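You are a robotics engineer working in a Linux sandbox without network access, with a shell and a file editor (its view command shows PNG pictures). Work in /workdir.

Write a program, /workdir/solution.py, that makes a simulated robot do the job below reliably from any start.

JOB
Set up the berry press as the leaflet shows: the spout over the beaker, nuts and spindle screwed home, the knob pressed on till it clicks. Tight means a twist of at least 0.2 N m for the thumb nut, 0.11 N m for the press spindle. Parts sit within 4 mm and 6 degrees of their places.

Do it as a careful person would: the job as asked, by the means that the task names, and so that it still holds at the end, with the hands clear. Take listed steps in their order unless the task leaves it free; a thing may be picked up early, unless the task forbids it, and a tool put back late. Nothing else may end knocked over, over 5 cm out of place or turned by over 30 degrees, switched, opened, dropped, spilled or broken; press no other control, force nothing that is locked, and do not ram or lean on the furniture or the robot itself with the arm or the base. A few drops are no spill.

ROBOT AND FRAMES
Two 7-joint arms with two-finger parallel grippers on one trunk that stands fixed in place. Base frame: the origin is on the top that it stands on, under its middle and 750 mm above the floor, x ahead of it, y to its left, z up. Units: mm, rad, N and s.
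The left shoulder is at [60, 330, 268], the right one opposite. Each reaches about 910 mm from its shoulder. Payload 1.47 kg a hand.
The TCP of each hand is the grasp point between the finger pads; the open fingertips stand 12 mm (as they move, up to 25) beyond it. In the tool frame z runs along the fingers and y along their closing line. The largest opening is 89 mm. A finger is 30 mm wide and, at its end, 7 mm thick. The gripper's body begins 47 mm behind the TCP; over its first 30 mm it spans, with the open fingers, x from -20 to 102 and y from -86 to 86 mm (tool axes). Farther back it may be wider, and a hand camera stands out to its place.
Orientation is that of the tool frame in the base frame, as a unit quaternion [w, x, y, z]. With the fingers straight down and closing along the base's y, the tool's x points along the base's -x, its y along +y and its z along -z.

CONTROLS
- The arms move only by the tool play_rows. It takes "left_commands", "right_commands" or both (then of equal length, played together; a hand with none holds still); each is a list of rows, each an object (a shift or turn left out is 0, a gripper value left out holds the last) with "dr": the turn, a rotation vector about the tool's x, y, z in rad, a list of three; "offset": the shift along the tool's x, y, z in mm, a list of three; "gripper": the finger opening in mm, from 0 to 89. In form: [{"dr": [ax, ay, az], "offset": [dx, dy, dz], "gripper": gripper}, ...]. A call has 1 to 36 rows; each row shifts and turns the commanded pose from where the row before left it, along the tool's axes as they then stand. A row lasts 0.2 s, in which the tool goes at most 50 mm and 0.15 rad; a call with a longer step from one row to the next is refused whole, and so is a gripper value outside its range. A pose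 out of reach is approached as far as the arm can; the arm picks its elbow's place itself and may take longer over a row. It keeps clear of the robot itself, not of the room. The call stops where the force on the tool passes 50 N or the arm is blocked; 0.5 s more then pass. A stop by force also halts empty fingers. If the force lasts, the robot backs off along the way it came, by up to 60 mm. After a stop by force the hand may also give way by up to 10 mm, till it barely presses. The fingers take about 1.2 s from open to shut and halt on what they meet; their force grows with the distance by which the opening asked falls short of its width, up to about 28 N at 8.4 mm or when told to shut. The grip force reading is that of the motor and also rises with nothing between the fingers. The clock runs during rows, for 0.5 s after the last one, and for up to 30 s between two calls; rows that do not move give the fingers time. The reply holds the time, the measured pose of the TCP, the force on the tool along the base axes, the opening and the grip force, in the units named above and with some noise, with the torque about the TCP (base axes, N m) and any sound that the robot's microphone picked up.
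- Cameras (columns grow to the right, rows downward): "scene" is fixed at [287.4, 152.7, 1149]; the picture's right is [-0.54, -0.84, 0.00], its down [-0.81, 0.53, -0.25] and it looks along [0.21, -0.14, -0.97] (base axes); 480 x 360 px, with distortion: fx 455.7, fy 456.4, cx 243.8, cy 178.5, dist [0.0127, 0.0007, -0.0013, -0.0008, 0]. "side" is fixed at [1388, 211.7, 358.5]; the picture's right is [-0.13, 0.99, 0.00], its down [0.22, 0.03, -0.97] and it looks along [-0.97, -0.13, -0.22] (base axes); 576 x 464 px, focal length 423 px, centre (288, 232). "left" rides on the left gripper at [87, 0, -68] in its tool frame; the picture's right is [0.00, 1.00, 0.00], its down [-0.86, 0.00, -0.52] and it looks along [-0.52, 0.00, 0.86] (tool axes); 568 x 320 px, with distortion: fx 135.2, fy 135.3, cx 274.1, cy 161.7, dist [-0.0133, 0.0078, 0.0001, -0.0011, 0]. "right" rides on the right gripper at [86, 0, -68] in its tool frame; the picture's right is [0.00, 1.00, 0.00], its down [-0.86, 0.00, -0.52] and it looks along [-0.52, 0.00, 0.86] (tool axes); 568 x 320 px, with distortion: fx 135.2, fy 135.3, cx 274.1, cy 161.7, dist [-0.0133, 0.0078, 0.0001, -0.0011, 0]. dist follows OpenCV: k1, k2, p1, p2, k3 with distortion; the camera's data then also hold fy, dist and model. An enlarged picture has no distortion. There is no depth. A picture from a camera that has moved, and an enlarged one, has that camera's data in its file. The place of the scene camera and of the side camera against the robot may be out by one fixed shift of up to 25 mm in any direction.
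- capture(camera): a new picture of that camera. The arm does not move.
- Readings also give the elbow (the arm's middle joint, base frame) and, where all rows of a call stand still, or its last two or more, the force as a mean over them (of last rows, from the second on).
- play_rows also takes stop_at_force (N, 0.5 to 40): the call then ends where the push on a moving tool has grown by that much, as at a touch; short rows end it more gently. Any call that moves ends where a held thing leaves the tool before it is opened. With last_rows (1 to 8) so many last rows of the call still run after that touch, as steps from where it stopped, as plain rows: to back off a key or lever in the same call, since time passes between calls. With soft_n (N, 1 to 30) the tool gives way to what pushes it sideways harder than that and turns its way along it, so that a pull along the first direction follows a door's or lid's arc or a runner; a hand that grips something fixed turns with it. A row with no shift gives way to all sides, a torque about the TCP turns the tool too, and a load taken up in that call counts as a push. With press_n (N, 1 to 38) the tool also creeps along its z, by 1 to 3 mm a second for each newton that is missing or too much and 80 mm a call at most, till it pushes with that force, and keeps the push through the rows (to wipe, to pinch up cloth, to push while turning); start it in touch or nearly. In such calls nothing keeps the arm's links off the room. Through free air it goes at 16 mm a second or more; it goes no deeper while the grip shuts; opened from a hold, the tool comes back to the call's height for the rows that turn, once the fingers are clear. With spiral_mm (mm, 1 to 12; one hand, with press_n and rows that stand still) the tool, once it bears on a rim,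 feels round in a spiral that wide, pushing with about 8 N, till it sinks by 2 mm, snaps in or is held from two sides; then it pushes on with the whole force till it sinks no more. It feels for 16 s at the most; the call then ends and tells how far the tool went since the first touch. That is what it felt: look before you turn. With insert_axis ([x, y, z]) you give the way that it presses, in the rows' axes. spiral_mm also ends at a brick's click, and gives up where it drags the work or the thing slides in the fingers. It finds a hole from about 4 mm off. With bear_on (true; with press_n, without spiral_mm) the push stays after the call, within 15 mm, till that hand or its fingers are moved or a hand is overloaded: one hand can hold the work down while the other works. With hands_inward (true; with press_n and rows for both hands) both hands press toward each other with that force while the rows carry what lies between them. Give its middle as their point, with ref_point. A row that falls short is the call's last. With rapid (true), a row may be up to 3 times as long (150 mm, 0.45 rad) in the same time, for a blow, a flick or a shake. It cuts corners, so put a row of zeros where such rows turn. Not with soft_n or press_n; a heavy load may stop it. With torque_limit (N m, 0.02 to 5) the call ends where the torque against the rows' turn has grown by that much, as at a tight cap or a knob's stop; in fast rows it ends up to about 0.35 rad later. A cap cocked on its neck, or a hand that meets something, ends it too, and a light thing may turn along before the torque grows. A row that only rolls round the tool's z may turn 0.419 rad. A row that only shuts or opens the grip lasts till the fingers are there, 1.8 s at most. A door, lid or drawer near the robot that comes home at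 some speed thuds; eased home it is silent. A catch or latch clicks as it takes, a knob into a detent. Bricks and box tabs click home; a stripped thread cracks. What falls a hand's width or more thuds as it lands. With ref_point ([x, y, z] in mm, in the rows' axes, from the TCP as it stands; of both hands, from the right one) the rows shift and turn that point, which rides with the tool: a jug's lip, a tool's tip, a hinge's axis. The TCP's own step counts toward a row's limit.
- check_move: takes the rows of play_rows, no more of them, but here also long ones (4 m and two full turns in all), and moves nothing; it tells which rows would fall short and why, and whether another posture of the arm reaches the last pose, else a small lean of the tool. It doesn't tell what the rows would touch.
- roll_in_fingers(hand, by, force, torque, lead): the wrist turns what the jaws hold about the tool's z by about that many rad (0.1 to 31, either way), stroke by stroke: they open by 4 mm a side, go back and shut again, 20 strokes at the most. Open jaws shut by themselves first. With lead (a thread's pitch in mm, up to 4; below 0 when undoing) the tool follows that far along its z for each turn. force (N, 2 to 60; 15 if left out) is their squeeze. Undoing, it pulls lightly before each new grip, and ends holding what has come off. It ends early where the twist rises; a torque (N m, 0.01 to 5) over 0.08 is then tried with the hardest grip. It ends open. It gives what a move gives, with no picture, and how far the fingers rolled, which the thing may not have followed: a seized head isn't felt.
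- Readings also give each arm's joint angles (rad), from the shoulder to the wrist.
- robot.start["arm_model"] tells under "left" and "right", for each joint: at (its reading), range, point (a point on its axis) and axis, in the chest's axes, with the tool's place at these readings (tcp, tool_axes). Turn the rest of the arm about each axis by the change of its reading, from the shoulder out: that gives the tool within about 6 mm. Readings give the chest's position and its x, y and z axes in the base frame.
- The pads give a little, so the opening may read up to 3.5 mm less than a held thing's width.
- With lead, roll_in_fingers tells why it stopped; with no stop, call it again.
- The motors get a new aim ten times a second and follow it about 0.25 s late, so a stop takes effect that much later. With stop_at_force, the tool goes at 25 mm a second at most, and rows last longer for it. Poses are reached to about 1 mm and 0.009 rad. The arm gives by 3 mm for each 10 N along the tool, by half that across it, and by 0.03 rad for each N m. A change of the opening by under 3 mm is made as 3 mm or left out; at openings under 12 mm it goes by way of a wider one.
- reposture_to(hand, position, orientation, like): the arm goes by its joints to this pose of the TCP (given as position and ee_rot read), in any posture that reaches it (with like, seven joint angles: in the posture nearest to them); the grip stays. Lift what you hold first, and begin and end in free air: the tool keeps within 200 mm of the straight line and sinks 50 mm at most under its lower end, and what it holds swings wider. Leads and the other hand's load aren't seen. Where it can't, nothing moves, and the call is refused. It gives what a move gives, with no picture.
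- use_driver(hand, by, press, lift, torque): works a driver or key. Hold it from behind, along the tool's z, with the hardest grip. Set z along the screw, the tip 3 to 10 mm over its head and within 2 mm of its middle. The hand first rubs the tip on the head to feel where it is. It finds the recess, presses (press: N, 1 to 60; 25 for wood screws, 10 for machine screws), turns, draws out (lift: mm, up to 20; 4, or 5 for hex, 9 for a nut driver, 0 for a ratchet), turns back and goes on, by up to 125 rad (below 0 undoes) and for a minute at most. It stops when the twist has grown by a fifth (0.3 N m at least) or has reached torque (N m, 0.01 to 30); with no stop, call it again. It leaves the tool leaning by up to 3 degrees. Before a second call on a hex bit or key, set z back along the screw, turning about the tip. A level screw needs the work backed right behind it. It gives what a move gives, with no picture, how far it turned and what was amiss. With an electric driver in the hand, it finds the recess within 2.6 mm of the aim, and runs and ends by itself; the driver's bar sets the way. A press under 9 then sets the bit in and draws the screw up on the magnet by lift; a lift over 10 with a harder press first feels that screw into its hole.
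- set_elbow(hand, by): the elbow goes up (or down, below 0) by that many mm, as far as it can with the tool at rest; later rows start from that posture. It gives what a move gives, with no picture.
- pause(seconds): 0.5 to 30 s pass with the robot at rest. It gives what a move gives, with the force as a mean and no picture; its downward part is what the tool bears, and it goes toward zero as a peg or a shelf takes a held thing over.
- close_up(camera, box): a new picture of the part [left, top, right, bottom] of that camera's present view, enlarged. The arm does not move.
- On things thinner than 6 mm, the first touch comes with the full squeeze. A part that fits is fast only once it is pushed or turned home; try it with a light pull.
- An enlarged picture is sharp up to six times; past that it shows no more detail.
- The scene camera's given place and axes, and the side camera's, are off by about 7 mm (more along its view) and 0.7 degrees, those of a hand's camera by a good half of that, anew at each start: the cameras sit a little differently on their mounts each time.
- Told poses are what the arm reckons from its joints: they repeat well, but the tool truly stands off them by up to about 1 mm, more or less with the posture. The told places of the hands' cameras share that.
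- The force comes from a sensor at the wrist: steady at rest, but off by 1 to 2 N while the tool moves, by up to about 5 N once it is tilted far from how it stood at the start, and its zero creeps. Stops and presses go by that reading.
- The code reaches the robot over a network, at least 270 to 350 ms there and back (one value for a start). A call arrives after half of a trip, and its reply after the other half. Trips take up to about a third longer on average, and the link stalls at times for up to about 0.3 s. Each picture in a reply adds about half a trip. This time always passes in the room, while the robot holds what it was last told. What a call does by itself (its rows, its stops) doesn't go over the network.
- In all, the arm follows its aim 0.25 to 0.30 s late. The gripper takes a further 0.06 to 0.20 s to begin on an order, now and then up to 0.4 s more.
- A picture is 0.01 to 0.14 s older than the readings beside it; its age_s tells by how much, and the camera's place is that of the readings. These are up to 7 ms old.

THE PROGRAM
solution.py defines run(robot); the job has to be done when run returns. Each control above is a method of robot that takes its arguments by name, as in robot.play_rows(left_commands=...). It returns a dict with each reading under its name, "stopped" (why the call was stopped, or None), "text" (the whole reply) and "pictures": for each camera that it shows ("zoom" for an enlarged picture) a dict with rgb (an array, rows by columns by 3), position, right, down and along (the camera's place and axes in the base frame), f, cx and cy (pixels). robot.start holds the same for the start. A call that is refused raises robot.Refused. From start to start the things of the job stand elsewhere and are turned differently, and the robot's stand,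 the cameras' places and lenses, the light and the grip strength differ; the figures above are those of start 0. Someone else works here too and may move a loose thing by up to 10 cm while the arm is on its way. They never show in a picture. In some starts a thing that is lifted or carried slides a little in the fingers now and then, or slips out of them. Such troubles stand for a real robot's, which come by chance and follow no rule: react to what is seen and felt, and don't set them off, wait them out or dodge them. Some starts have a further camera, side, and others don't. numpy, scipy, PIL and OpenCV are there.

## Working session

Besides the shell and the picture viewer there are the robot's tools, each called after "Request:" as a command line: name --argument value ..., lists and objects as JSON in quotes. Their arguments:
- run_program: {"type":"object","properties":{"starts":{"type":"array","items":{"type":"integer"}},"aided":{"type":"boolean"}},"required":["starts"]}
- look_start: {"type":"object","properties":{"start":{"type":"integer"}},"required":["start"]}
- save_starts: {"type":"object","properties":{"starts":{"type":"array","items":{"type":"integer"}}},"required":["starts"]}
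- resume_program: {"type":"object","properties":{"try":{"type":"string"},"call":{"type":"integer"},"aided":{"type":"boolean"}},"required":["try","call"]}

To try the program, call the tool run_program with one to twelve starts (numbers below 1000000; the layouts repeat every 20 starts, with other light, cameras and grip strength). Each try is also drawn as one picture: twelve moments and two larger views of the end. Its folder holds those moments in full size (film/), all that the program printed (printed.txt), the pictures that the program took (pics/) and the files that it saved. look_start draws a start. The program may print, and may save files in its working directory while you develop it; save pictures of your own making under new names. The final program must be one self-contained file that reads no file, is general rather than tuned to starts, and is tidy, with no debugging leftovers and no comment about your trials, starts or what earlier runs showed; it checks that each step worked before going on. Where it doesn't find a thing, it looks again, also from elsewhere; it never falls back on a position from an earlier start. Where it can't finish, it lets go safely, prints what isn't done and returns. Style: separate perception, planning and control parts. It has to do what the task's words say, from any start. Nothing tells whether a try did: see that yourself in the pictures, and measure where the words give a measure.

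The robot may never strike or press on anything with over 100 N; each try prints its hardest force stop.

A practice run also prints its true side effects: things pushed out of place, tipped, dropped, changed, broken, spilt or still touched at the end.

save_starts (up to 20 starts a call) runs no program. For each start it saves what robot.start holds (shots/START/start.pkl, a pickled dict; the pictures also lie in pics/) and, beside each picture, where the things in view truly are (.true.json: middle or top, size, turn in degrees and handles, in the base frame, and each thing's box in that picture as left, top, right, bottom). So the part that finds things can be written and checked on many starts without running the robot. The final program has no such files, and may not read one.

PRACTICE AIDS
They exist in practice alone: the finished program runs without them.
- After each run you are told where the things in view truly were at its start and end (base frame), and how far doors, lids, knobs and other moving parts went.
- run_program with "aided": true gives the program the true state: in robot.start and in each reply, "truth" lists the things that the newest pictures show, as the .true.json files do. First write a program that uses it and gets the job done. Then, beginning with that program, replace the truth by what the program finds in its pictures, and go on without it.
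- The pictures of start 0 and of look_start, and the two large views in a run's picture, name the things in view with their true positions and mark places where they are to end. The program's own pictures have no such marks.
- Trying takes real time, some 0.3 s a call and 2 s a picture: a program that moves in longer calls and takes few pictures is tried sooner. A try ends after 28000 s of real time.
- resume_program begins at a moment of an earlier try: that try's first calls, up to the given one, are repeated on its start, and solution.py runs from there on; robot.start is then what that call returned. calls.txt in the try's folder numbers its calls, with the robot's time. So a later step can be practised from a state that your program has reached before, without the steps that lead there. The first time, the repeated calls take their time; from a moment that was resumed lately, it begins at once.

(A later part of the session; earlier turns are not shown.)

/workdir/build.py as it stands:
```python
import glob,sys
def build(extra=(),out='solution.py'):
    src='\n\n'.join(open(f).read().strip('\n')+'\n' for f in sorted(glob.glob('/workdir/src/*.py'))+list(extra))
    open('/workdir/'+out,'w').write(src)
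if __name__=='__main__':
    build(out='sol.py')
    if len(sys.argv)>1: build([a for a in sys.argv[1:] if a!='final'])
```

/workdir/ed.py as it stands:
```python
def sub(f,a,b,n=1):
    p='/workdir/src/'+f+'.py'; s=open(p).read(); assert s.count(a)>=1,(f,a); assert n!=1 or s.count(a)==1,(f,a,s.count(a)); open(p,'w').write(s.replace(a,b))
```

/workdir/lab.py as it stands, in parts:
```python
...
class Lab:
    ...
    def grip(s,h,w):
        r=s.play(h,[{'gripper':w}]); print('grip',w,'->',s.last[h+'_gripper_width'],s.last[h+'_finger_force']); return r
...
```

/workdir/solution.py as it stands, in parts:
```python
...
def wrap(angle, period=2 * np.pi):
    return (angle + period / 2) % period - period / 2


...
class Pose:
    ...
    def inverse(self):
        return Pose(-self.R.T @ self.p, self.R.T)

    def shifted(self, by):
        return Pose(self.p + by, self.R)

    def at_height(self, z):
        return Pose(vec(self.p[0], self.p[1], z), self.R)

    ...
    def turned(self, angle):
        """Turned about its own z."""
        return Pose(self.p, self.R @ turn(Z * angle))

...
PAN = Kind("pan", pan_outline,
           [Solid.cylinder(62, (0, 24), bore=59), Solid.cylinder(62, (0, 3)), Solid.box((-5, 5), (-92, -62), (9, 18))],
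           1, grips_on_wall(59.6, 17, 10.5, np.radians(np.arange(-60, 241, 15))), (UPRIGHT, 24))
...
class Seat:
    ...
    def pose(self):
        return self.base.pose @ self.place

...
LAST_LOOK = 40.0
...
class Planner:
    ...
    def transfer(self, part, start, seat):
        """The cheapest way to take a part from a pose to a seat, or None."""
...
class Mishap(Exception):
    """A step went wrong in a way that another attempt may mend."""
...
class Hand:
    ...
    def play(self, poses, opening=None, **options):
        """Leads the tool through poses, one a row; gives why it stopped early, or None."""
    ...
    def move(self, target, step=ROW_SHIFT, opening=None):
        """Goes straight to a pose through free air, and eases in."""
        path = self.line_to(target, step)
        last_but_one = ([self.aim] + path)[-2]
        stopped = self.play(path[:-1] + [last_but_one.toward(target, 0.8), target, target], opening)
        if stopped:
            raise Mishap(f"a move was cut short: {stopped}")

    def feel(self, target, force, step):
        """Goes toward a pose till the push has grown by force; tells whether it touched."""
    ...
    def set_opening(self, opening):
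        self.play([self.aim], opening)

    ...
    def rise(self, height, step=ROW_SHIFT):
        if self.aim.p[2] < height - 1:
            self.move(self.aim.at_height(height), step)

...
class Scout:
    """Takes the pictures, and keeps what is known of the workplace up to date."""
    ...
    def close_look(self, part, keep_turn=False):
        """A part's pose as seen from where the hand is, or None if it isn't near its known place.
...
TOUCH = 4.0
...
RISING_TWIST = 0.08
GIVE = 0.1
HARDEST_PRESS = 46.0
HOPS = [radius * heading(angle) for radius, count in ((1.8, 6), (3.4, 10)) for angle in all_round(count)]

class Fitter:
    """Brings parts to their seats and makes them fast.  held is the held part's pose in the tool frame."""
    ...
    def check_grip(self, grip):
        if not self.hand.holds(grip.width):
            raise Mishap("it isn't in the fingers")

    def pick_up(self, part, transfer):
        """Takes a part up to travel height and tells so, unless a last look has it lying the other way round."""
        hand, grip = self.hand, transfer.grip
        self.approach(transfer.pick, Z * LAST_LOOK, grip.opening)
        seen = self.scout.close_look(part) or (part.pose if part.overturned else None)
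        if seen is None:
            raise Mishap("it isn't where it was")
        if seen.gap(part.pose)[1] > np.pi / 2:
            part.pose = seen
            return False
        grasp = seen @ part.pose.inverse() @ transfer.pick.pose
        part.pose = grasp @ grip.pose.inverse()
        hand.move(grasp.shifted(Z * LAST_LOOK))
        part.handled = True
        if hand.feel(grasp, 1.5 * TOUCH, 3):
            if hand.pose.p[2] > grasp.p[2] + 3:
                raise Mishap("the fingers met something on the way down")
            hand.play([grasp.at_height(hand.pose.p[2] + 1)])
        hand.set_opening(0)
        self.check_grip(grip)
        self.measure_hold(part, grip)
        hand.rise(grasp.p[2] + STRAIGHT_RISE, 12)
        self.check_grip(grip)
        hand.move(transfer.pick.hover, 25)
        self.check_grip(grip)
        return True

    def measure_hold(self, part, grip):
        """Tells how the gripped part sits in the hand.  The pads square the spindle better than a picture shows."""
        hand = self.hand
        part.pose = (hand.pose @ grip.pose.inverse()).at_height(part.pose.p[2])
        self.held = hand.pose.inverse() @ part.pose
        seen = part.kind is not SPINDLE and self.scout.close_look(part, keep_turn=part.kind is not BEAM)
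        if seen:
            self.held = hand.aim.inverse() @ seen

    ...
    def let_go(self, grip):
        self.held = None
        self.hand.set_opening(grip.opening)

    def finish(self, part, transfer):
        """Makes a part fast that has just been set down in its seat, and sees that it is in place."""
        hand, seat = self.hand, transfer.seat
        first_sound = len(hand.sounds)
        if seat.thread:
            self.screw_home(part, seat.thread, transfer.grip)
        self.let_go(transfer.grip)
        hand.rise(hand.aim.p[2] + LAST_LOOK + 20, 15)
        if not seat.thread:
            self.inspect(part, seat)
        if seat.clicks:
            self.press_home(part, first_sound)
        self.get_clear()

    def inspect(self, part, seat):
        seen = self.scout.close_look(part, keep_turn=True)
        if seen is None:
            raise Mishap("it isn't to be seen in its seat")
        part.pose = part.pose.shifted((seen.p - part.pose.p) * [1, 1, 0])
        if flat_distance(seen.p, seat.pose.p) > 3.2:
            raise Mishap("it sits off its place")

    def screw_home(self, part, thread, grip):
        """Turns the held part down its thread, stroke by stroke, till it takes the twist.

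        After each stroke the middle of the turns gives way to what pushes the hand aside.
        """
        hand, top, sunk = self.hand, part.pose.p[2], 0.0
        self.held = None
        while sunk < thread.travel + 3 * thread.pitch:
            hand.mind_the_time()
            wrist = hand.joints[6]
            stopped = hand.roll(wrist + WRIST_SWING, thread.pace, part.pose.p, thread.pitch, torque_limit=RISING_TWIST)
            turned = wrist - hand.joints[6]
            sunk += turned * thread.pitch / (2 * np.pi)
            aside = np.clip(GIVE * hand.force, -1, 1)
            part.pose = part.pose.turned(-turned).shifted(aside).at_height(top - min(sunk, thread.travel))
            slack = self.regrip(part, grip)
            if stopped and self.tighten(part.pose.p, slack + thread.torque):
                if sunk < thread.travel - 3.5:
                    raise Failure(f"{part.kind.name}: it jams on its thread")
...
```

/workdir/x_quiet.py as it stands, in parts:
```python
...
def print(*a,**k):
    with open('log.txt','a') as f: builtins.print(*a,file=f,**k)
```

```bash
cd /workdir; cp solution.py tmp/sol_12of12.py; python3 - <<'E'
from ed import sub
sub('60_job','''GIVE = 0.1
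''','''GIVE = 0.1
SPOUT_SKEW = np.radians(2.5)
''')
sub('60_job','''        if not seat.thread:
            self.inspect(part, seat)
        if seat.clicks:''','''        if part.kind is PAN:
            self.aim_spout(part, seat, transfer.grip)
        elif not seat.thread:
            self.inspect(part, seat)
        if seat.clicks:''')
sub('60_job','''    def inspect(self, part, seat):
        seen = self.scout.close_look(part, keep_turn=True)
''','''    def inspect(self, part, seat):
        """Sees that a part is in its seat; gives the pose in which it was seen."""
        seen = self.scout.close_look(part, keep_turn=part.kind is not PAN)
''')
sub('60_job','''            raise Mishap("it sits off its place")
''','''            raise Mishap("it sits off its place")
        return seen

    def aim_spout(self, pan, seat, grip):
        """Turns the seated pan till its spout is over the beaker, as it can slide round in the fingers on its way."""
        hand, above = self.hand, self.hand.aim
        for _ in range(4):
            skew = wrap(self.inspect(pan, seat).yaw - seat.pose.yaw)
            if abs(skew) < SPOUT_SKEW:
                return
            print(f"pan: turning its spout back by {np.degrees(abs(skew)):.0f} degrees")
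            grasp = pan.pose @ grip.pose
            hand.move(grasp.shifted(Z * LAST_LOOK))
            self.take_hold(grasp, grip)
            hand.feel(pan.pose.turned(-skew) @ pan.pose.inverse() @ hand.aim, 2 * TOUCH, 1)
            self.let_go(grip)
            hand.rise(above.p[2], 15)
            hand.move(above)
        raise Mishap("its spout isn't over the beaker")
''')
sub('60_job','''        part.handled = True
        if hand.feel(grasp, 1.5 * TOUCH, 3):
            if hand.pose.p[2] > grasp.p[2] + 3:
                raise Mishap("the fingers met something on the way down")
            hand.play([grasp.at_height(hand.pose.p[2] + 1)])
        hand.set_opening(0)
        self.check_grip(grip)
        self.measure_hold(part, grip)
''','''        part.handled = True
        self.take_hold(grasp, grip)
        self.measure_hold(part, grip)
''')
sub('60_job','''    def measure_hold(self, part, grip):
''','''    def take_hold(self, grasp, grip):
        """Feels its way down to a pose, and shuts the fingers there."""
        hand = self.hand
        if hand.feel(grasp, 1.5 * TOUCH, 3):
            if hand.pose.p[2] > grasp.p[2] + 3:
                raise Mishap("the fingers met something on the way down")
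            hand.play([grasp.at_height(hand.pose.p[2] + 1)])
        hand.set_opening(0)
        self.check_grip(grip)

    def measure_hold(self, part, grip):
''')
E
cat > x_skew.py <<'E'
# ---- experiment: set the pan down askew, stop after the pan ----
_SK = {}
_line_up = Scout.line_up
def _lu(self, part, held, transfer):
    goal = _line_up(self, part, held, transfer)
    if part.kind is PAN:
        return goal.turned(np.radians(_SK['deg']))
    return goal
Scout.line_up = _lu
_sd = Fitter.set_down
def _sd2(self, part, transfer):
    _sd(self, part, transfer)
    if part.kind is PAN:
        part.pose = part.pose.turned(-np.radians(_SK['deg']))
Fitter.set_down = _sd2
_in = Fitter.inspect
def _in2(self, part, seat):
    seen = _in(self, part, seat)
    print('  inspect', part.kind.name, np.round(seen.p - seat.pose.p, 1), round(np.degrees(seen.yaw - seat.pose.yaw), 1), 't', self.hand.time)
    return seen
Fitter.inspect = _in2
_let = Fitter.let_go
def _let2(self, grip):
    print('  let go F', self.hand.force, 'T', self.hand.torque, 'w', self.hand.opening)
    _let(self, grip)
Fitter.let_go = _let2
_ls = leaflet_steps
def leaflet_steps(workplace):
    return _ls(workplace)[:2]
_run = run
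def run(robot):
    k = int(np.asarray(robot.start["pictures"]["scene"]["rgb"], dtype=np.int64).sum()) % 4
    _SK['deg'] = (5, -8, 11, -5)[k]
    print('forced skew', _SK['deg'])
    _run(robot)
E
python3 build.py final; diff tmp/sol_12of12.py solution.py; awk 'length>120' solution.py; sed -n 419,423p solution.py; python3 build.py x_skew.py; python3 -c "import solution; print('ok')"
```

```text
1777a1778
> SPOUT_SKEW = np.radians(2.5)
1844,1849c1845
<         if hand.feel(grasp, 1.5 * TOUCH, 3):
<             if hand.pose.p[2] > grasp.p[2] + 3:
<                 raise Mishap("the fingers met something on the way down")
<             hand.play([grasp.at_height(hand.pose.p[2] + 1)])
<         hand.set_opening(0)
<         self.check_grip(grip)
---
>         self.take_hold(grasp, grip)
1856a1853,1862
>     def take_hold(self, grasp, grip):
>         """Feels its way down to a pose, and shuts the fingers there."""
>         hand = self.hand
>         if hand.feel(grasp, 1.5 * TOUCH, 3):
>             if hand.pose.p[2] > grasp.p[2] + 3:
>                 raise Mishap("the fingers met something on the way down")
>             hand.play([grasp.at_height(hand.pose.p[2] + 1)])
>         hand.set_opening(0)
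>         self.check_grip(grip)
> 
1930c1936,1938
<         if not seat.thread:
---
>         if part.kind is PAN:
>             self.aim_spout(part, seat, transfer.grip)
>         elif not seat.thread:
1937c1945,1946
<         seen = self.scout.close_look(part, keep_turn=True)
---
>         """Sees that a part is in its seat; gives the pose in which it was seen."""
>         seen = self.scout.close_look(part, keep_turn=part.kind is not PAN)
1942a1952,1969
>         return seen
> 
>     def aim_spout(self, pan, seat, grip):
>         """Turns the seated pan till its spout is over the beaker, as it can slide round in the fingers on its way."""
>         hand, above = self.hand, self.hand.aim
>         for _ in range(4):
>             skew = wrap(self.inspect(pan, seat).yaw - seat.pose.yaw)
>             if abs(skew) < SPOUT_SKEW:
>                 return
>             print(f"pan: turning its spout back by {np.degrees(abs(skew)):.0f} degrees")
>             grasp = pan.pose @ grip.pose
>             hand.move(grasp.shifted(Z * LAST_LOOK))
>             self.take_hold(grasp, grip)
>             hand.feel(pan.pose.turned(-skew) @ pan.pose.inverse() @ hand.aim, 2 * TOUCH, 1)
>             self.let_go(grip)
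>             hand.rise(above.p[2], 15)
>             hand.move(above)
>         raise Mishap("its spout isn't over the beaker")
def grips_on_wall(radius, height, floor, angles):
    return [grip_from_above(radius * heading(a) + Z * height, floor, 5, 18, a + side * np.pi / 2)
            for a in angles for side in (-1, 1)]


ok
```

Request:
run_program --starts '[219,211,220,223,234,228]' --aided true

```text
start 219: the program ran to its end; ended at 181 s after 72 calls; force stops 0; side effects: none; picture: runs/039_start219/film.png
truly, at the start (base frame, mm): juice beaker middle [462.0, -103.0, 32.0], turned 26.0 degrees; juice pan middle [158.0, -203.0, 24.0], turned -16.0 degrees; currant basket middle [310.0, -314.0, 42.0], turned -165.0 degrees; pressing plate middle [620.0, -6.0, 30.0], turned -52.0 degrees; cross beam middle [628.0, 253.0, 19.0], turned -44.0 degrees; thumb nut middle [716.0, 293.0, 20.0], turned -61.0 degrees; thumb nut middle [555.0, -45.0, 20.0], turned -41.0 degrees; press spindle middle [639.0, 150.0, 22.0], turned 158.0 degrees; star knob middle [624.0, 354.0, 25.0], turned 127.0 degrees; press leaflet middle [226.0, 242.0, 133.0], turned 46.0 degrees; press stand middle [414.0, 53.0, 101.0], turned 45.0 degrees; press work board middle [435.0, 32.0, 17.0], turned 45.0 degrees
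truly, at the end (base frame, mm): juice beaker middle [463.0, 3.0, 44.0], turned 26.0 degrees; juice pan middle [406.0, 59.0, 84.0], turned 44.0 degrees; currant basket middle [310.0, -314.0, 42.0], turned -165.0 degrees; pressing plate middle [620.0, -6.0, 30.0], turned -52.0 degrees; cross beam middle [628.0, 253.0, 19.0], turned -44.0 degrees; thumb nut middle [716.0, 293.0, 20.0], turned -61.0 degrees; thumb nut middle [555.0, -45.0, 20.0], turned -41.0 degrees; press spindle middle [639.0, 150.0, 22.0], turned 158.0 degrees; star knob middle [624.0, 354.0, 25.0], turned 127.0 degrees; press leaflet middle [226.0, 242.0, 133.0], turned 46.0 degrees; press stand middle [414.0, 53.0, 101.0], turned 45.0 degrees; press work board middle [435.0, 32.0, 17.0], turned 45.0 degrees
truly, parts that move: coffee mill crank turns from 0 (shut) to 360 (open) degrees: -0 at the start, -0 to -0 on the way, -0 at the end
forced skew 5
  let go F [-0.6  0.5  0.5] T [-0.04 -0.07  0.  ] w 45.2
  inspect beaker [ 0.6 -0.8 -0.4] -90.2 t 112.9
beaker: in place
  let go F [0.1 0.3 0.1] T [-0.04  0.02  0.01] w 4.8
  inspect pan [ 0.4  0.1 -0.9] 5.5 t 161.2
pan: turning its spout back by 6 degrees
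  let go F [-0.5  0.3  0.6] T [-0.16  0.1  -0.04] w 4.5
  inspect pan [ 0.  -0.3 -0.7] -0.9 t 176.2
pan: in place

start 211: the program ran to its end; ended at 228 s after 98 calls; force stops 0; side effects: none; picture: runs/039_start211/film.png
truly, at the start (base frame, mm): juice beaker middle [466.0, -105.0, 32.0], turned -23.0 degrees; juice pan middle [233.0, -71.0, 24.0], turned 45.0 degrees; currant basket middle [316.0, -309.0, 42.0], turned 139.0 degrees; pressing plate middle [779.0, 220.0, 30.0], turned -18.0 degrees; cross beam middle [538.0, 347.0, 19.0], turned 39.0 degrees; thumb nut middle [639.0, 22.0, 20.0], turned -76.0 degrees; thumb nut middle [682.0, 148.0, 20.0], turned 172.0 degrees; press spindle middle [660.0, 330.0, 22.0], turned -47.0 degrees; star knob middle [525.0, 188.0, 25.0], turned -9.0 degrees; press leaflet middle [226.0, 242.0, 133.0], turned 46.0 degrees; press stand middle [414.0, 53.0, 101.0], turned 45.0 degrees; press work board middle [435.0, 32.0, 17.0], turned 45.0 degrees
truly, at the end (base frame, mm): juice beaker middle [464.0, 3.0, 44.0], turned -23.0 degrees; juice pan middle [408.0, 61.0, 84.0], turned 46.0 degrees; currant basket middle [316.0, -309.0, 42.0], turned 139.0 degrees; pressing plate middle [779.0, 220.0, 30.0], turned -18.0 degrees; cross beam middle [538.0, 347.0, 19.0], turned 39.0 degrees; thumb nut middle [639.0, 22.0, 20.0], turned -76.0 degrees; thumb nut middle [682.0, 148.0, 20.0], turned 172.0 degrees; press spindle middle [660.0, 330.0, 22.0], turned -47.0 degrees; star knob middle [525.0, 188.0, 25.0], turned -9.0 degrees; press leaflet middle [226.0, 242.0, 133.0], turned 46.0 degrees; press stand middle [414.0, 53.0, 101.0], turned 45.0 degrees; press work board middle [435.0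, 32.0, 17.0], turned 45.0 degrees
truly, parts that move: coffee mill crank turns from 0 (shut) to 360 (open) degrees: -0 at the start, -0 to -0 on the way, -0 at the end
forced skew -5
  let go F [-0.1  0.1  0.5] T [0.03 0.04 0.  ] w 45.6
  inspect beaker [ 0.6 -0.6 -0.2] -89.8 t 110.3
beaker: in place
pan: a move was cut short: stopped in row 10 (left hand): the held thing left the tool; the commanded pose is now the measured one
  let go F [-0.3   0.05 -0.03] T [ 0.   -0.04 -0.01] w 0.0
  let go F [-0.1 -0.1  0.6] T [-0.04  0.13  0.  ] w 4.8
  inspect pan [ 0.8  0.4 -0.7] -4.7 t 209.3
pan: turning its spout back by 5 degrees
  let go F [ 0.5  0.1 -0.1] T [-0.04  0.08  0.03] w 4.5
  inspect pan [ 1.8  1.  -0.8] 1.2 t 223.8
pan: in place

start 220: the program ran to its end; ended at 187 s after 73 calls; force stops 0; side effects: none; picture: runs/039_start220/film.png
truly, at the start (base frame, mm): juice beaker middle [366.0, -248.0, 32.0], turned -33.0 degrees; juice pan middle [245.0, -53.0, 24.0], turned -135.0 degrees; currant basket middle [479.0, -131.0, 42.0], turned -125.0 degrees; pressing plate middle [686.0, 177.0, 30.0], turned -23.0 degrees; cross beam middle [549.0, 286.0, 19.0], turned 126.0 degrees; thumb nut middle [602.0, 98.0, 20.0], turned 153.0 degrees; thumb nut middle [701.0, 295.0, 20.0], turned 25.0 degrees; press spindle middle [561.0, 8.0, 22.0], turned 91.0 degrees; star knob middle [590.0, -52.0, 25.0], turned -42.0 degrees; press stand middle [414.0, 53.0, 101.0], turned 45.0 degrees; press leaflet middle [226.0, 242.0, 133.0], turned 46.0 degrees; press work board middle [435.0, 32.0, 17.0], turned 45.0 degrees
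truly, at the end (base frame, mm): juice beaker middle [463.0, 3.0, 44.0], turned -18.0 degrees; juice pan middle [406.0, 61.0, 84.0], turned 45.0 degrees; currant basket middle [479.0, -131.0, 42.0], turned -125.0 degrees; pressing plate middle [686.0, 177.0, 30.0], turned -23.0 degrees; cross beam middle [549.0, 286.0, 19.0], turned 126.0 degrees; thumb nut middle [602.0, 98.0, 20.0], turned 153.0 degrees; thumb nut middle [701.0, 295.0, 20.0], turned 25.0 degrees; press spindle middle [561.0, 8.0, 22.0], turned 91.0 degrees; star knob middle [590.0, -52.0, 25.0], turned -42.0 degrees; press leaflet middle [226.0, 242.0, 133.0], turned 46.0 degrees; press stand middle [414.0, 53.0, 101.0], turned 45.0 degrees; press work board middle [435.0, 32.0, 17.0], turned 45.0 degrees
forced skew 11
  let go F [-0.1 -0.3  0.4] T [ 0.05 -0.01  0.01] w 46.0
  inspect beaker [ 0.4  0.4 -0.7] -90.1 t 115.4
beaker: in place
  let go F [ 0.9 -1.5 -1.7] T [ 0.07  0.06 -0.03] w 4.8
  inspect pan [-0.6  0.7 -0.4] 10.4 t 165.2
pan: turning its spout back by 10 degrees
  let go F [-0.3 -0.3  1. ] T [-0.03  0.1  -0.02] w 3.2
  inspect pan [-0.3  0.7 -0.3] -0.1 t 181.9
pan: in place

start 223: the program ran to its end; ended at 239 s after 99 calls; force stops 0; side effects: none; picture: runs/039_start223/film.png
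truly, at the start (base frame, mm): juice beaker middle [355.0, -187.0, 32.0], turned -18.0 degrees; juice pan middle [271.0, -87.0, 24.0], turned -125.0 degrees; currant basket middle [168.0, -228.0, 42.0], turned 90.0 degrees; pressing plate middle [659.0, 61.0, 30.0], turned 23.0 degrees; cross beam middle [790.0, 207.0, 19.0], turned -146.0 degrees; thumb nut middle [503.0, -72.0, 20.0], turned -48.0 degrees; thumb nut middle [535.0, -23.0, 20.0], turned -160.0 degrees; press spindle middle [596.0, 133.0, 22.0], turned -79.0 degrees; star knob middle [473.0, -136.0, 25.0], turned 125.0 degrees; press leaflet middle [242.0, 262.0, 133.0], turned 45.0 degrees; press stand middle [414.0, 53.0, 101.0], turned 45.0 degrees; press work board middle [435.0, 32.0, 17.0], turned 45.0 degrees
truly, at the end (base frame, mm): juice beaker middle [463.0, 4.0, 44.0], turned -1.0 degrees; juice pan middle [408.0, 60.0, 84.0], turned 45.0 degrees; currant basket middle [168.0, -228.0, 42.0], turned 90.0 degrees; pressing plate middle [659.0, 61.0, 30.0], turned 23.0 degrees; cross beam middle [790.0, 207.0, 19.0], turned -146.0 degrees; thumb nut middle [503.0, -72.0, 20.0], turned -48.0 degrees; thumb nut middle [535.0, -23.0, 20.0], turned -160.0 degrees; press spindle middle [596.0, 133.0, 22.0], turned -79.0 degrees; star knob middle [473.0, -136.0, 25.0], turned 125.0 degrees; press leaflet middle [242.0, 262.0, 133.0], turned 45.0 degrees; press stand middle [414.0, 53.0, 101.0], turned 45.0 degrees; press work board middle [435.0, 32.0, 17.0], turned 45.0 degrees
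forced skew -5
  let go F [-0.1  0.1  0.4] T [-0.02  0.01  0.  ] w 44.5
  inspect beaker [-0.4  1.1 -0.6] -90.1 t 116.8
beaker: in place
pan: a move was cut short: stopped in row 6 (left hand): the held thing left the tool; the commanded pose is now the measured one
  let go F [ 0.27  0.1  -0.02] T [-0.01  0.05  0.01] w 0.0
  let go F [-0.5  0.6  0.3] T [-0.08  0.11 -0.03] w 4.8
  inspect pan [ 0.8 -0.8 -0.4] -5.6 t 219.0
pan: turning its spout back by 6 degrees
  let go F [-0.4  0.3  0.5] T [ 0.09 -0.03  0.03] w 4.5
  inspect pan [ 1.  -0.2 -0.6] 0.4 t 233.9
pan: in place

start 234: the program ran to its end; ended at 187 s after 72 calls; force stops 0; side effects: none; picture: runs/039_start234/film.png
truly, at the start (base frame, mm): juice beaker middle [466.0, -98.0, 32.0], turned -38.0 degrees; juice pan middle [149.0, -127.0, 24.0], turned -45.0 degrees; currant basket middle [344.0, -153.0, 42.0], turned -121.0 degrees; pressing plate middle [784.0, 183.0, 30.0], turned -49.0 degrees; cross beam middle [578.0, 228.0, 19.0], turned -135.0 degrees; thumb nut middle [688.0, 46.0, 20.0], turned 77.0 degrees; thumb nut middle [696.0, 321.0, 20.0], turned -66.0 degrees; press spindle middle [616.0, 43.0, 22.0], turned -105.0 degrees; star knob middle [571.0, -69.0, 25.0], turned 80.0 degrees; press leaflet middle [226.0, 242.0, 133.0], turned 46.0 degrees; press stand middle [414.0, 53.0, 101.0], turned 45.0 degrees; press work board middle [435.0, 32.0, 17.0], turned 45.0 degrees
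truly, at the end (base frame, mm): juice beaker middle [463.0, 4.0, 44.0], turned -36.0 degrees; juice pan middle [406.0, 60.0, 84.0], turned 44.0 degrees; currant basket middle [344.0, -153.0, 42.0], turned -121.0 degrees; pressing plate middle [784.0, 183.0, 30.0], turned -49.0 degrees; cross beam middle [578.0, 228.0, 19.0], turned -135.0 degrees; thumb nut middle [688.0, 46.0, 20.0], turned 77.0 degrees; thumb nut middle [696.0, 321.0, 20.0], turned -66.0 degrees; press spindle middle [616.0, 43.0, 22.0], turned -105.0 degrees; star knob middle [571.0, -69.0, 25.0], turned 80.0 degrees; press leaflet middle [226.0, 242.0, 133.0], turned 46.0 degrees; press stand middle [414.0, 53.0, 101.0], turned 45.0 degrees; press work board middle [435.0, 32.0, 17.0], turned 45.0 degrees
truly, parts that move: coffee mill crank turns from 0 (shut) to 360 (open) degrees: -0 at the start, -0 to -0 on the way, -0 at the end
forced skew 11
  let go F [-0.4  0.6  0.3] T [-0.02  0.02 -0.02] w 45.6
  inspect beaker [-0.7 -0.4 -0.5] -89.8 t 115.2
beaker: in place
  let go F [-0.3 -0.1  0.6] T [-0.07  0.12 -0.03] w 4.9
  inspect pan [ 0.9  0.6 -0.9] 9.3 t 165.0
pan: turning its spout back by 9 degrees
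  let go F [-0.2 -0.3 -0.2] T [0.03 0.04 0.01] w 4.2
  inspect pan [ 0.7  0.1 -0.9] -0.8 t 181.6
pan: in place

start 228: the program ran to its end; ended at 230 s after 98 calls; force stops 0; side effects: none; picture: runs/039_start228/film.png
truly, at the start (base frame, mm): juice beaker middle [173.0, -124.0, 32.0], turned -58.0 degrees; juice pan middle [269.0, -35.0, 24.0], turned 45.0 degrees; currant basket middle [342.0, -240.0, 42.0], turned 14.0 degrees; pressing plate middle [767.0, 146.0, 30.0], turned 142.0 degrees; cross beam middle [564.0, 336.0, 19.0], turned -47.0 degrees; thumb nut middle [617.0, 202.0, 20.0], turned 158.0 degrees; thumb nut middle [699.0, 352.0, 20.0], turned 116.0 degrees; press spindle middle [482.0, -67.0, 22.0], turned -53.0 degrees; star knob middle [612.0, -12.0, 25.0], turned 80.0 degrees; press leaflet middle [250.0, 267.0, 133.0], turned 47.0 degrees; press stand middle [449.0, 88.0, 101.0], turned 45.0 degrees; press work board middle [470.0, 67.0, 17.0], turned 45.0 degrees
truly, at the end (base frame, mm): juice beaker middle [498.0, 40.0, 44.0], turned -29.0 degrees; juice pan middle [442.0, 97.0, 84.0], turned 46.0 degrees; currant basket middle [342.0, -240.0, 42.0], turned 14.0 degrees; pressing plate middle [767.0, 146.0, 30.0], turned 142.0 degrees; cross beam middle [564.0, 336.0, 19.0], turned -47.0 degrees; thumb nut middle [617.0, 202.0, 20.0], turned 158.0 degrees; thumb nut middle [699.0, 352.0, 20.0], turned 116.0 degrees; press spindle middle [482.0, -67.0, 22.0], turned -53.0 degrees; star knob middle [612.0, -12.0, 25.0], turned 80.0 degrees; press leaflet middle [250.0, 267.0, 133.0], turned 47.0 degrees; press stand middle [449.0, 88.0, 101.0], turned 45.0 degrees; press work board middle [470.0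, 67.0, 17.0], turned 45.0 degrees
truly, parts that move: coffee mill crank turns from 0 (shut) to 360 (open) degrees: -0 at the start, -0 to -0 on the way, -0 at the end
forced skew -8
beaker: a move was cut short: stopped in row 8 (left hand): the held thing left the tool; the commanded pose is now the measured one
  let go F [-0.11 -0.28 -0.21] T [ 0.05 -0.01 -0.01] w 0.0
  let go F [-0.2 -0.1  0.3] T [0.06 0.01 0.  ] w 44.4
  inspect beaker [-0.1 -0.7  0. ] -90.1 t 163.1
beaker: in place
  let go F [-0.6 -0.1  0.5] T [ 0.07 -0.06 -0.01] w 4.8
  inspect pan [ 0.5  1.  -1. ] -6.9 t 209.9
pan: turning its spout back by 7 degrees
  let go F [ 0.7 -2.6 -0.2] T [ 0.01  0.03 -0.13] w 4.4
  inspect pan [ 0.4  0.9 -1.1] 0.7 t 225.2
pan: in place
```

```bash
cd /workdir; python3 build.py final; python3 -c "import solution; print('imports ok')"; sed -n 1,24p solution.py; grep -n -i "truth\|debug\|trial\|experiment\|open(\|pickle\|imread\|imwrite\|_SK\|TODO\|earlier run\|seed" solution.py; echo ---; grep -n "#" solution.py | grep -v "=====" | cut -c1-150; echo ---; grep -n "print(" solution.py | cut -c1-140; awk 'length>120' solution.py | wc -l; md5sum solution.py; cp solution.py tmp/sol_final.py
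```

```text
imports ok
"""Sets up the berry press as its leaflet shows.

Order of work: beaker, juice pan, basket, pressing plate, cross beam, two thumb nuts,
spindle, star knob.  The file has five parts: geometry, perception, planning, control
and the job itself.  Units are mm, rad, N and s, in the robot's base frame.
"""
import copy
from contextlib import suppress
from dataclasses import dataclass, field, replace
from typing import Callable

import cv2
import numpy as np
from scipy.spatial.transform import Rotation


# ======================================================================================
# Geometry
# ======================================================================================

X, Y, Z = np.eye(3)
CORNERS = np.array([(x, y, z) for x in (-1, 1) for y in (-1, 1) for z in (-1, 1)])


1778:SPOUT_SKEW = np.radians(2.5)
1959:            if abs(skew) < SPOUT_SKEW:
---
18:# Geometry
180:# Geometry: outlines.  An outline is a function of the eye's place in a thing's own frame
181:# that gives the points and tangents of the edges seen from there.
360:# Geometry: the hand, the parts and where they belong
500:# The surroundings, in the stand's frame.
639:# Perception: pictures, and the fitting of known outlines to their edges
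854:# Perception: finding things, and telling exactly where they are
1167:# Planning: which grip, and in which posture
1176:# Spheres round the upper arm, with a margin: how far along it, how far to its inner side, and the radius.
1178:# Lookouts over the mat, in the stand's frame: x, y and the side that the camera is on.
1447:# Control: one hand, with its camera and its senses
1605:# The job: looking round
1768:# The job: putting the press together
---
953:def footprint(view, height):
964:    bounds = np.array([footprint(view, height) for view in views])
1025:        low, high = np.array(footprint(view, MAT_TOP + 11)) * CELL
1813:                print(f"{part.kind.name}: {mishap}")
1961:            print(f"pan: turning its spout back by {np.degrees(abs(skew)):.0f} degrees")
1991:                print(f"{part.kind.name}: screwed down {sunk:.1f} mm, tight at {hand.torque[2] - slack:.2f} N m")
2036:        print("knob: clicked home")
2097:            print(f"{part.kind.name}: in place")
2099:        print(f"Stopped: {trouble}")
2100:        print("Not done:", ", ".join(part.kind.name for part, _ in steps if not part.fitted))
0
ca124460403aa1cdb623769c7f412e14  solution.py
```

Request:
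run_program --starts '[301,302,305,306,307,309]'

```text
start 301: the program ran to its end; ended at 1127 s after 509 calls; force stops 0; side effects: none; picture: runs/040_start301/film.png
truly, at the start (base frame, mm): juice beaker middle [486.0, -123.0, 32.0], turned -179.0 degrees; juice pan middle [224.0, -314.0, 24.0], turned -40.0 degrees; currant basket middle [151.0, -186.0, 42.0], turned 59.0 degrees; pressing plate middle [805.0, 197.0, 30.0], turned 157.0 degrees; cross beam middle [508.0, 327.0, 19.0], turned -40.0 degrees; thumb nut middle [484.0, 187.0, 20.0], turned 43.0 degrees; thumb nut middle [711.0, 77.0, 20.0], turned 116.0 degrees; press spindle middle [455.0, 276.0, 22.0], turned 108.0 degrees; star knob middle [651.0, 169.0, 25.0], turned 122.0 degrees; press leaflet middle [226.0, 242.0, 133.0], turned 46.0 degrees; press stand middle [414.0, 53.0, 101.0], turned 45.0 degrees; press work board middle [435.0, 32.0, 17.0], turned 45.0 degrees
truly, at the end (base frame, mm): juice beaker middle [463.0, 3.0, 44.0], turned -179.0 degrees; juice pan middle [407.0, 60.0, 84.0], turned 46.0 degrees; currant basket middle [397.0, 71.0, 106.0], turned 136.0 degrees; pressing plate middle [397.0, 71.0, 136.0], turned 128.0 degrees; cross beam middle [396.0, 70.0, 169.0], turned 45.0 degrees; thumb nut middle [458.0, 133.0, 184.0], turned 155.0 degrees; thumb nut middle [334.0, 8.0, 184.0], turned 93.0 degrees; press spindle middle [396.0, 70.0, 193.0], turned 128.0 degrees; star knob middle [396.0, 70.0, 234.0], turned 75.0 degrees; press stand middle [414.0, 53.0, 101.0], turned 45.0 degrees; press work board middle [435.0, 32.0, 17.0], turned 45.0 degrees; press leaflet middle [226.0, 242.0, 133.0], turned 46.0 degrees
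truly, parts that move: coffee mill crank turns from 0 (shut) to 360 (open) degrees: -0 at the start, -0 to -0 on the way, -0 at the end; spinner lid turns from 0 (shut) to 100 (open) degrees: -0 at the start, -0 to -0 on the way, -0 at the end; spinner basket turns from 0 (shut) to 360 (open) degrees: -0 at the start, -0 to -0 on the way, -0 at the end
beaker: in place
pan: in place
basket: in place
plate: in place
beam: in place
thumb nut: screwed down 8.0 mm, tight at 0.35 N m
thumb nut: in place
thumb nut: screwed down 7.7 mm, tight at 0.31 N m
thumb nut: in place
spindle: screwed down 15.7 mm, tight at 0.18 N m
spindle: in place
knob: clicked home
knob: in place

start 302: the program ran to its end; ended at 1003 s after 446 calls; force stops 0; side effects: none; picture: runs/040_start302/film.png
truly, at the start (base frame, mm): juice beaker middle [327.0, -189.0, 32.0], turned 127.0 degrees; juice pan middle [125.0, -103.0, 24.0], turned -48.0 degrees; currant basket middle [247.0, -319.0, 42.0], turned 57.0 degrees; pressing plate middle [733.0, 187.0, 30.0], turned -47.0 degrees; cross beam middle [590.0, 272.0, 19.0], turned 135.0 degrees; thumb nut middle [680.0, 262.0, 20.0], turned 164.0 degrees; thumb nut middle [496.0, 276.0, 20.0], turned -15.0 degrees; press spindle middle [655.0, 20.0, 22.0], turned -16.0 degrees; star knob middle [645.0, 331.0, 25.0], turned -90.0 degrees; press leaflet middle [245.0, 264.0, 133.0], turned 46.0 degrees; press stand middle [414.0, 53.0, 101.0], turned 45.0 degrees; press work board middle [435.0, 32.0, 17.0], turned 45.0 degrees
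truly, at the end (base frame, mm): juice beaker middle [463.0, 3.0, 44.0], turned 146.0 degrees; juice pan middle [407.0, 60.0, 84.0], turned 45.0 degrees; currant basket middle [396.0, 71.0, 106.0], turned 101.0 degrees; pressing plate middle [395.0, 70.0, 136.0], turned -31.0 degrees; cross beam middle [396.0, 70.0, 169.0], turned -135.0 degrees; thumb nut middle [459.0, 132.0, 184.0], turned 64.0 degrees; thumb nut middle [334.0, 8.0, 184.0], turned -98.0 degrees; press spindle middle [396.0, 70.0, 193.0], turned 6.0 degrees; star knob middle [397.0, 70.0, 234.0], turned -161.0 degrees; press stand middle [414.0, 53.0, 101.0], turned 45.0 degrees; press work board middle [435.0, 32.0, 17.0], turned 45.0 degrees; press leaflet middle [246.0, 263.0, 133.0], turned 46.0 degrees
truly, parts that move: spinner lid turns from 0 (shut) to 100 (open) degrees: -0 at the start, -0 to -0 on the way, -0 at the end; spinner basket turns from 0 (shut) to 360 (open) degrees: -0 at the start, -0 to -0 on the way, -0 at the end
beaker: in place
pan: in place
basket: in place
plate: in place
beam: in place
thumb nut: screwed down 8.1 mm, tight at 0.33 N m
thumb nut: in place
thumb nut: screwed down 7.7 mm, tight at 0.34 N m
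thumb nut: in place
spindle: screwed down 15.7 mm, tight at 0.19 N m
spindle: in place
knob: clicked home
knob: in place

start 305: the program ran to its end; ended at 1008 s after 456 calls; force stops 0; side effects: none; picture: runs/040_start305/film.png
truly, at the start (base frame, mm): juice beaker middle [127.0, -202.0, 32.0], turned -166.0 degrees; juice pan middle [233.0, -71.0, 24.0], turned 45.0 degrees; currant basket middle [380.0, -220.0, 42.0], turned -100.0 degrees; pressing plate middle [788.0, 220.0, 30.0], turned -82.0 degrees; cross beam middle [540.0, 356.0, 19.0], turned -52.0 degrees; thumb nut middle [503.0, -124.0, 20.0], turned -40.0 degrees; thumb nut middle [707.0, 286.0, 20.0], turned 17.0 degrees; press spindle middle [477.0, 296.0, 22.0], turned 135.0 degrees; star knob middle [608.0, -8.0, 25.0], turned -112.0 degrees; press leaflet middle [226.0, 242.0, 133.0], turned 46.0 degrees; press stand middle [414.0, 53.0, 101.0], turned 45.0 degrees; press work board middle [435.0, 32.0, 17.0], turned 45.0 degrees
truly, at the end (base frame, mm): juice beaker middle [464.0, 3.0, 44.0], turned 129.0 degrees; juice pan middle [406.0, 60.0, 84.0], turned 45.0 degrees; currant basket middle [396.0, 71.0, 106.0], turned -40.0 degrees; pressing plate middle [397.0, 70.0, 136.0], turned -82.0 degrees; cross beam middle [396.0, 70.0, 169.0], turned 45.0 degrees; thumb nut middle [334.0, 8.0, 184.0], turned -22.0 degrees; thumb nut middle [459.0, 133.0, 184.0], turned -111.0 degrees; press spindle middle [396.0, 70.0, 193.0], turned 7.0 degrees; star knob middle [396.0, 70.0, 234.0], turned -90.0 degrees; press stand middle [414.0, 53.0, 101.0], turned 45.0 degrees; press work board middle [435.0, 32.0, 17.0], turned 45.0 degrees; press leaflet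 middle [226.0, 242.0, 133.0], turned 46.0 degrees
truly, parts that move: coffee mill crank turns from 0 (shut) to 360 (open) degrees: -0 at the start, -0 to -0 on the way, -0 at the end; spinner lid turns from 0 (shut) to 100 (open) degrees: -0 at the start, -0 to -0 on the way, -0 at the end; spinner basket turns from 0 (shut) to 360 (open) degrees: -0 at the start, -0 to -0 on the way, -0 at the end
beaker: in place
pan: turning its spout back by 4 degrees
pan: in place
basket: in place
plate: a move was cut short: stopped (left hand): the held thing left the tool; the commanded pose is now the measured one
plate: in place
beam: in place
thumb nut: screwed down 8.1 mm, tight at 0.31 N m
thumb nut: in place
thumb nut: screwed down 7.7 mm, tight at 0.38 N m
thumb nut: in place
spindle: screwed down 15.6 mm, tight at 0.19 N m
spindle: in place
knob: clicked home
knob: in place

start 306: the program ran to its end; ended at 1002 s after 446 calls; force stops 0; side effects: none; picture: runs/040_start306/film.png
truly, at the start (base frame, mm): juice beaker middle [313.0, -187.0, 32.0], turned -168.0 degrees; juice pan middle [233.0, -71.0, 24.0], turned 45.0 degrees; currant basket middle [152.0, -203.0, 42.0], turned -36.0 degrees; pressing plate middle [764.0, 138.0, 30.0], turned -76.0 degrees; cross beam middle [620.0, 289.0, 19.0], turned 82.0 degrees; thumb nut middle [439.0, -118.0, 20.0], turned -118.0 degrees; thumb nut middle [698.0, 62.0, 20.0], turned 123.0 degrees; press spindle middle [629.0, 138.0, 22.0], turned 141.0 degrees; star knob middle [534.0, 179.0, 25.0], turned -63.0 degrees; press leaflet middle [226.0, 242.0, 133.0], turned 46.0 degrees; press stand middle [414.0, 53.0, 101.0], turned 45.0 degrees; press work board middle [435.0,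 32.0, 17.0], turned 45.0 degrees; spinner lid middle [503.0, 649.0, 156.0], turned to -0.0 degrees (shut 0.0, open 100.0)
truly, at the end (base frame, mm): juice beaker middle [463.0, 4.0, 44.0], turned -153.0 degrees; juice pan middle [406.0, 59.0, 84.0], turned 45.0 degrees; currant basket middle [397.0, 69.0, 106.0], turned 51.0 degrees; pressing plate middle [398.0, 68.0, 136.0], turned -106.0 degrees; cross beam middle [396.0, 69.0, 169.0], turned 45.0 degrees; thumb nut middle [458.0, 133.0, 184.0], turned 158.0 degrees; thumb nut middle [334.0, 8.0, 184.0], turned 106.0 degrees; press spindle middle [396.0, 69.0, 193.0], turned -174.0 degrees; star knob middle [396.0, 69.0, 234.0], turned -103.0 degrees; press stand middle [414.0, 53.0, 101.0], turned 45.0 degrees; press work board middle [435.0, 32.0, 17.0], turned 45.0 degrees; press leaflet middle [226.0, 242.0, 133.0], turned 46.0 degrees
truly, parts that move: spinner lid turns from 0 (shut) to 100 (open) degrees: -0 at the start, -0 to -0 on the way, -0 at the end; spinner basket turns from 0 (shut) to 360 (open) degrees: -0 at the start, -0 to -0 on the way, -0 at the end
beaker: in place
pan: in place
basket: it isn't where it was
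basket: in place
plate: in place
beam: in place
thumb nut: screwed down 8.1 mm, tight at 0.40 N m
thumb nut: in place
thumb nut: screwed down 7.7 mm, tight at 0.38 N m
thumb nut: in place
spindle: screwed down 15.6 mm, tight at 0.19 N m
spindle: in place
knob: clicked home
knob: in place

start 307: the program ran to its end; ended at 958 s after 452 calls; force stops 0; side effects: none; picture: runs/040_start307/film.png
truly, at the start (base frame, mm): juice beaker middle [579.0, -47.0, 32.0], turned -151.0 degrees; juice pan middle [136.0, -158.0, 24.0], turned 128.0 degrees; currant basket middle [270.0, -290.0, 42.0], turned -148.0 degrees; pressing plate middle [795.0, 171.0, 30.0], turned 65.0 degrees; cross beam middle [537.0, 320.0, 19.0], turned 134.0 degrees; thumb nut middle [544.0, 210.0, 20.0], turned -9.0 degrees; thumb nut middle [689.0, 69.0, 20.0], turned 65.0 degrees; press spindle middle [571.0, 171.0, 22.0], turned 57.0 degrees; star knob middle [664.0, 312.0, 25.0], turned 109.0 degrees; press leaflet middle [226.0, 242.0, 133.0], turned 46.0 degrees; press stand middle [414.0, 53.0, 101.0], turned 45.0 degrees; press work board middle [435.0, 32.0, 17.0], turned 45.0 degrees
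truly, at the end (base frame, mm): juice beaker middle [463.0, 3.0, 44.0], turned -166.0 degrees; juice pan middle [407.0, 60.0, 84.0], turned 46.0 degrees; currant basket middle [397.0, 69.0, 106.0], turned -59.0 degrees; pressing plate middle [397.0, 69.0, 136.0], turned 34.0 degrees; cross beam middle [396.0, 71.0, 169.0], turned -135.0 degrees; thumb nut middle [458.0, 133.0, 184.0], turned -52.0 degrees; thumb nut middle [333.0, 8.0, 184.0], turned 36.0 degrees; press spindle middle [396.0, 71.0, 193.0], turned -173.0 degrees; star knob middle [396.0, 71.0, 234.0], turned 90.0 degrees; press stand middle [413.0, 53.0, 101.0], turned 45.0 degrees; press work board middle [435.0, 32.0, 17.0], turned 45.0 degrees; press leaflet middle [226.0, 242.0, 133.0], turned 46.0 degrees
truly, parts that move: coffee mill crank turns from 0 (shut) to 360 (open) degrees: -0 at the start, -0 to -0 on the way, -0 at the end; spinner lid turns from 0 (shut) to 100 (open) degrees: -0 at the start, -0 to -0 on the way, -0 at the end; spinner basket turns from 0 (shut) to 360 (open) degrees: -0 at the start, -0 to -0 on the way, -0 at the end
beaker: in place
pan: in place
basket: in place
plate: in place
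beam: in place
thumb nut: screwed down 7.9 mm, tight at 0.33 N m
thumb nut: in place
thumb nut: screwed down 7.7 mm, tight at 0.33 N m
thumb nut: in place
spindle: screwed down 15.6 mm, tight at 0.19 N m
spindle: in place
knob: clicked home
knob: in place

start 309: the program ran to its end; ended at 1206 s after 530 calls; force stops 0; side effects: none; picture: runs/040_start309/film.png
truly, at the start (base frame, mm): juice beaker middle [177.0, -190.0, 32.0], turned -138.0 degrees; juice pan middle [233.0, -71.0, 24.0], turned 45.0 degrees; currant basket middle [226.0, -293.0, 42.0], turned 149.0 degrees; pressing plate middle [715.0, 293.0, 30.0], turned 92.0 degrees; cross beam middle [590.0, 272.0, 19.0], turned 135.0 degrees; thumb nut middle [718.0, 82.0, 20.0], turned -81.0 degrees; thumb nut middle [529.0, 236.0, 20.0], turned -94.0 degrees; press spindle middle [602.0, -29.0, 22.0], turned -47.0 degrees; star knob middle [614.0, 363.0, 25.0], turned 88.0 degrees; press leaflet middle [226.0, 242.0, 133.0], turned 46.0 degrees; press stand middle [414.0, 53.0, 101.0], turned 45.0 degrees; press work board middle [435.0, 32.0, 17.0], turned 45.0 degrees
truly, at the end (base frame, mm): 
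truly, parts that move: coffee mill crank turns from 0 (shut) to 360 (open) degrees: -0 at the start, -0 to -0 on the way, -0 at the end; spinner lid turns from 0 (shut) to 100 (open) degrees: -0 at the start, -0 to -0 on the way, -0 at the end; spinner basket turns from 0 (shut) to 360 (open) degrees: -0 at the start, -0 to -0 on the way, -0 at the end
beaker: in place
pan: in place
basket: in place
plate: in place
beam: a move was cut short: stopped in row 6 (left hand): the held thing left the tool; the commanded pose is now the measured one
beam: in place
thumb nut: screwed down 8.1 mm, tight at 0.43 N m
thumb nut: in place
thumb nut: a move was cut short: stopped (left hand): the held thing left the tool; the commanded pose is now the measured one
thumb nut: a move was cut short: stopped in row 4 (left hand): the held thing left the tool; the commanded pose is now the measured one
thumb nut: no grip on it is within reach
thumb nut: a move was cut short: stopped in row 9 (left hand): the held thing left the tool; the commanded pose is now the measured one
thumb nut: a move was cut short: stopped (left hand): the held thing left the tool; the commanded pose is now the measured one
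thumb nut: no grip on it is within reach
thumb nut: no grip on it is within reach
thumb nut: no grip on it is within reach
thumb nut: no grip on it is within reach
thumb nut: no grip on it is within reach
thumb nut: no grip on it is within reach
thumb nut: no grip on it is within reach
thumb nut: no grip on it is within reach
thumb nut: no grip on it is within reach
Stopped: thumb nut: no grip on it is within reach
Not done: thumb nut, spindle, knob
```

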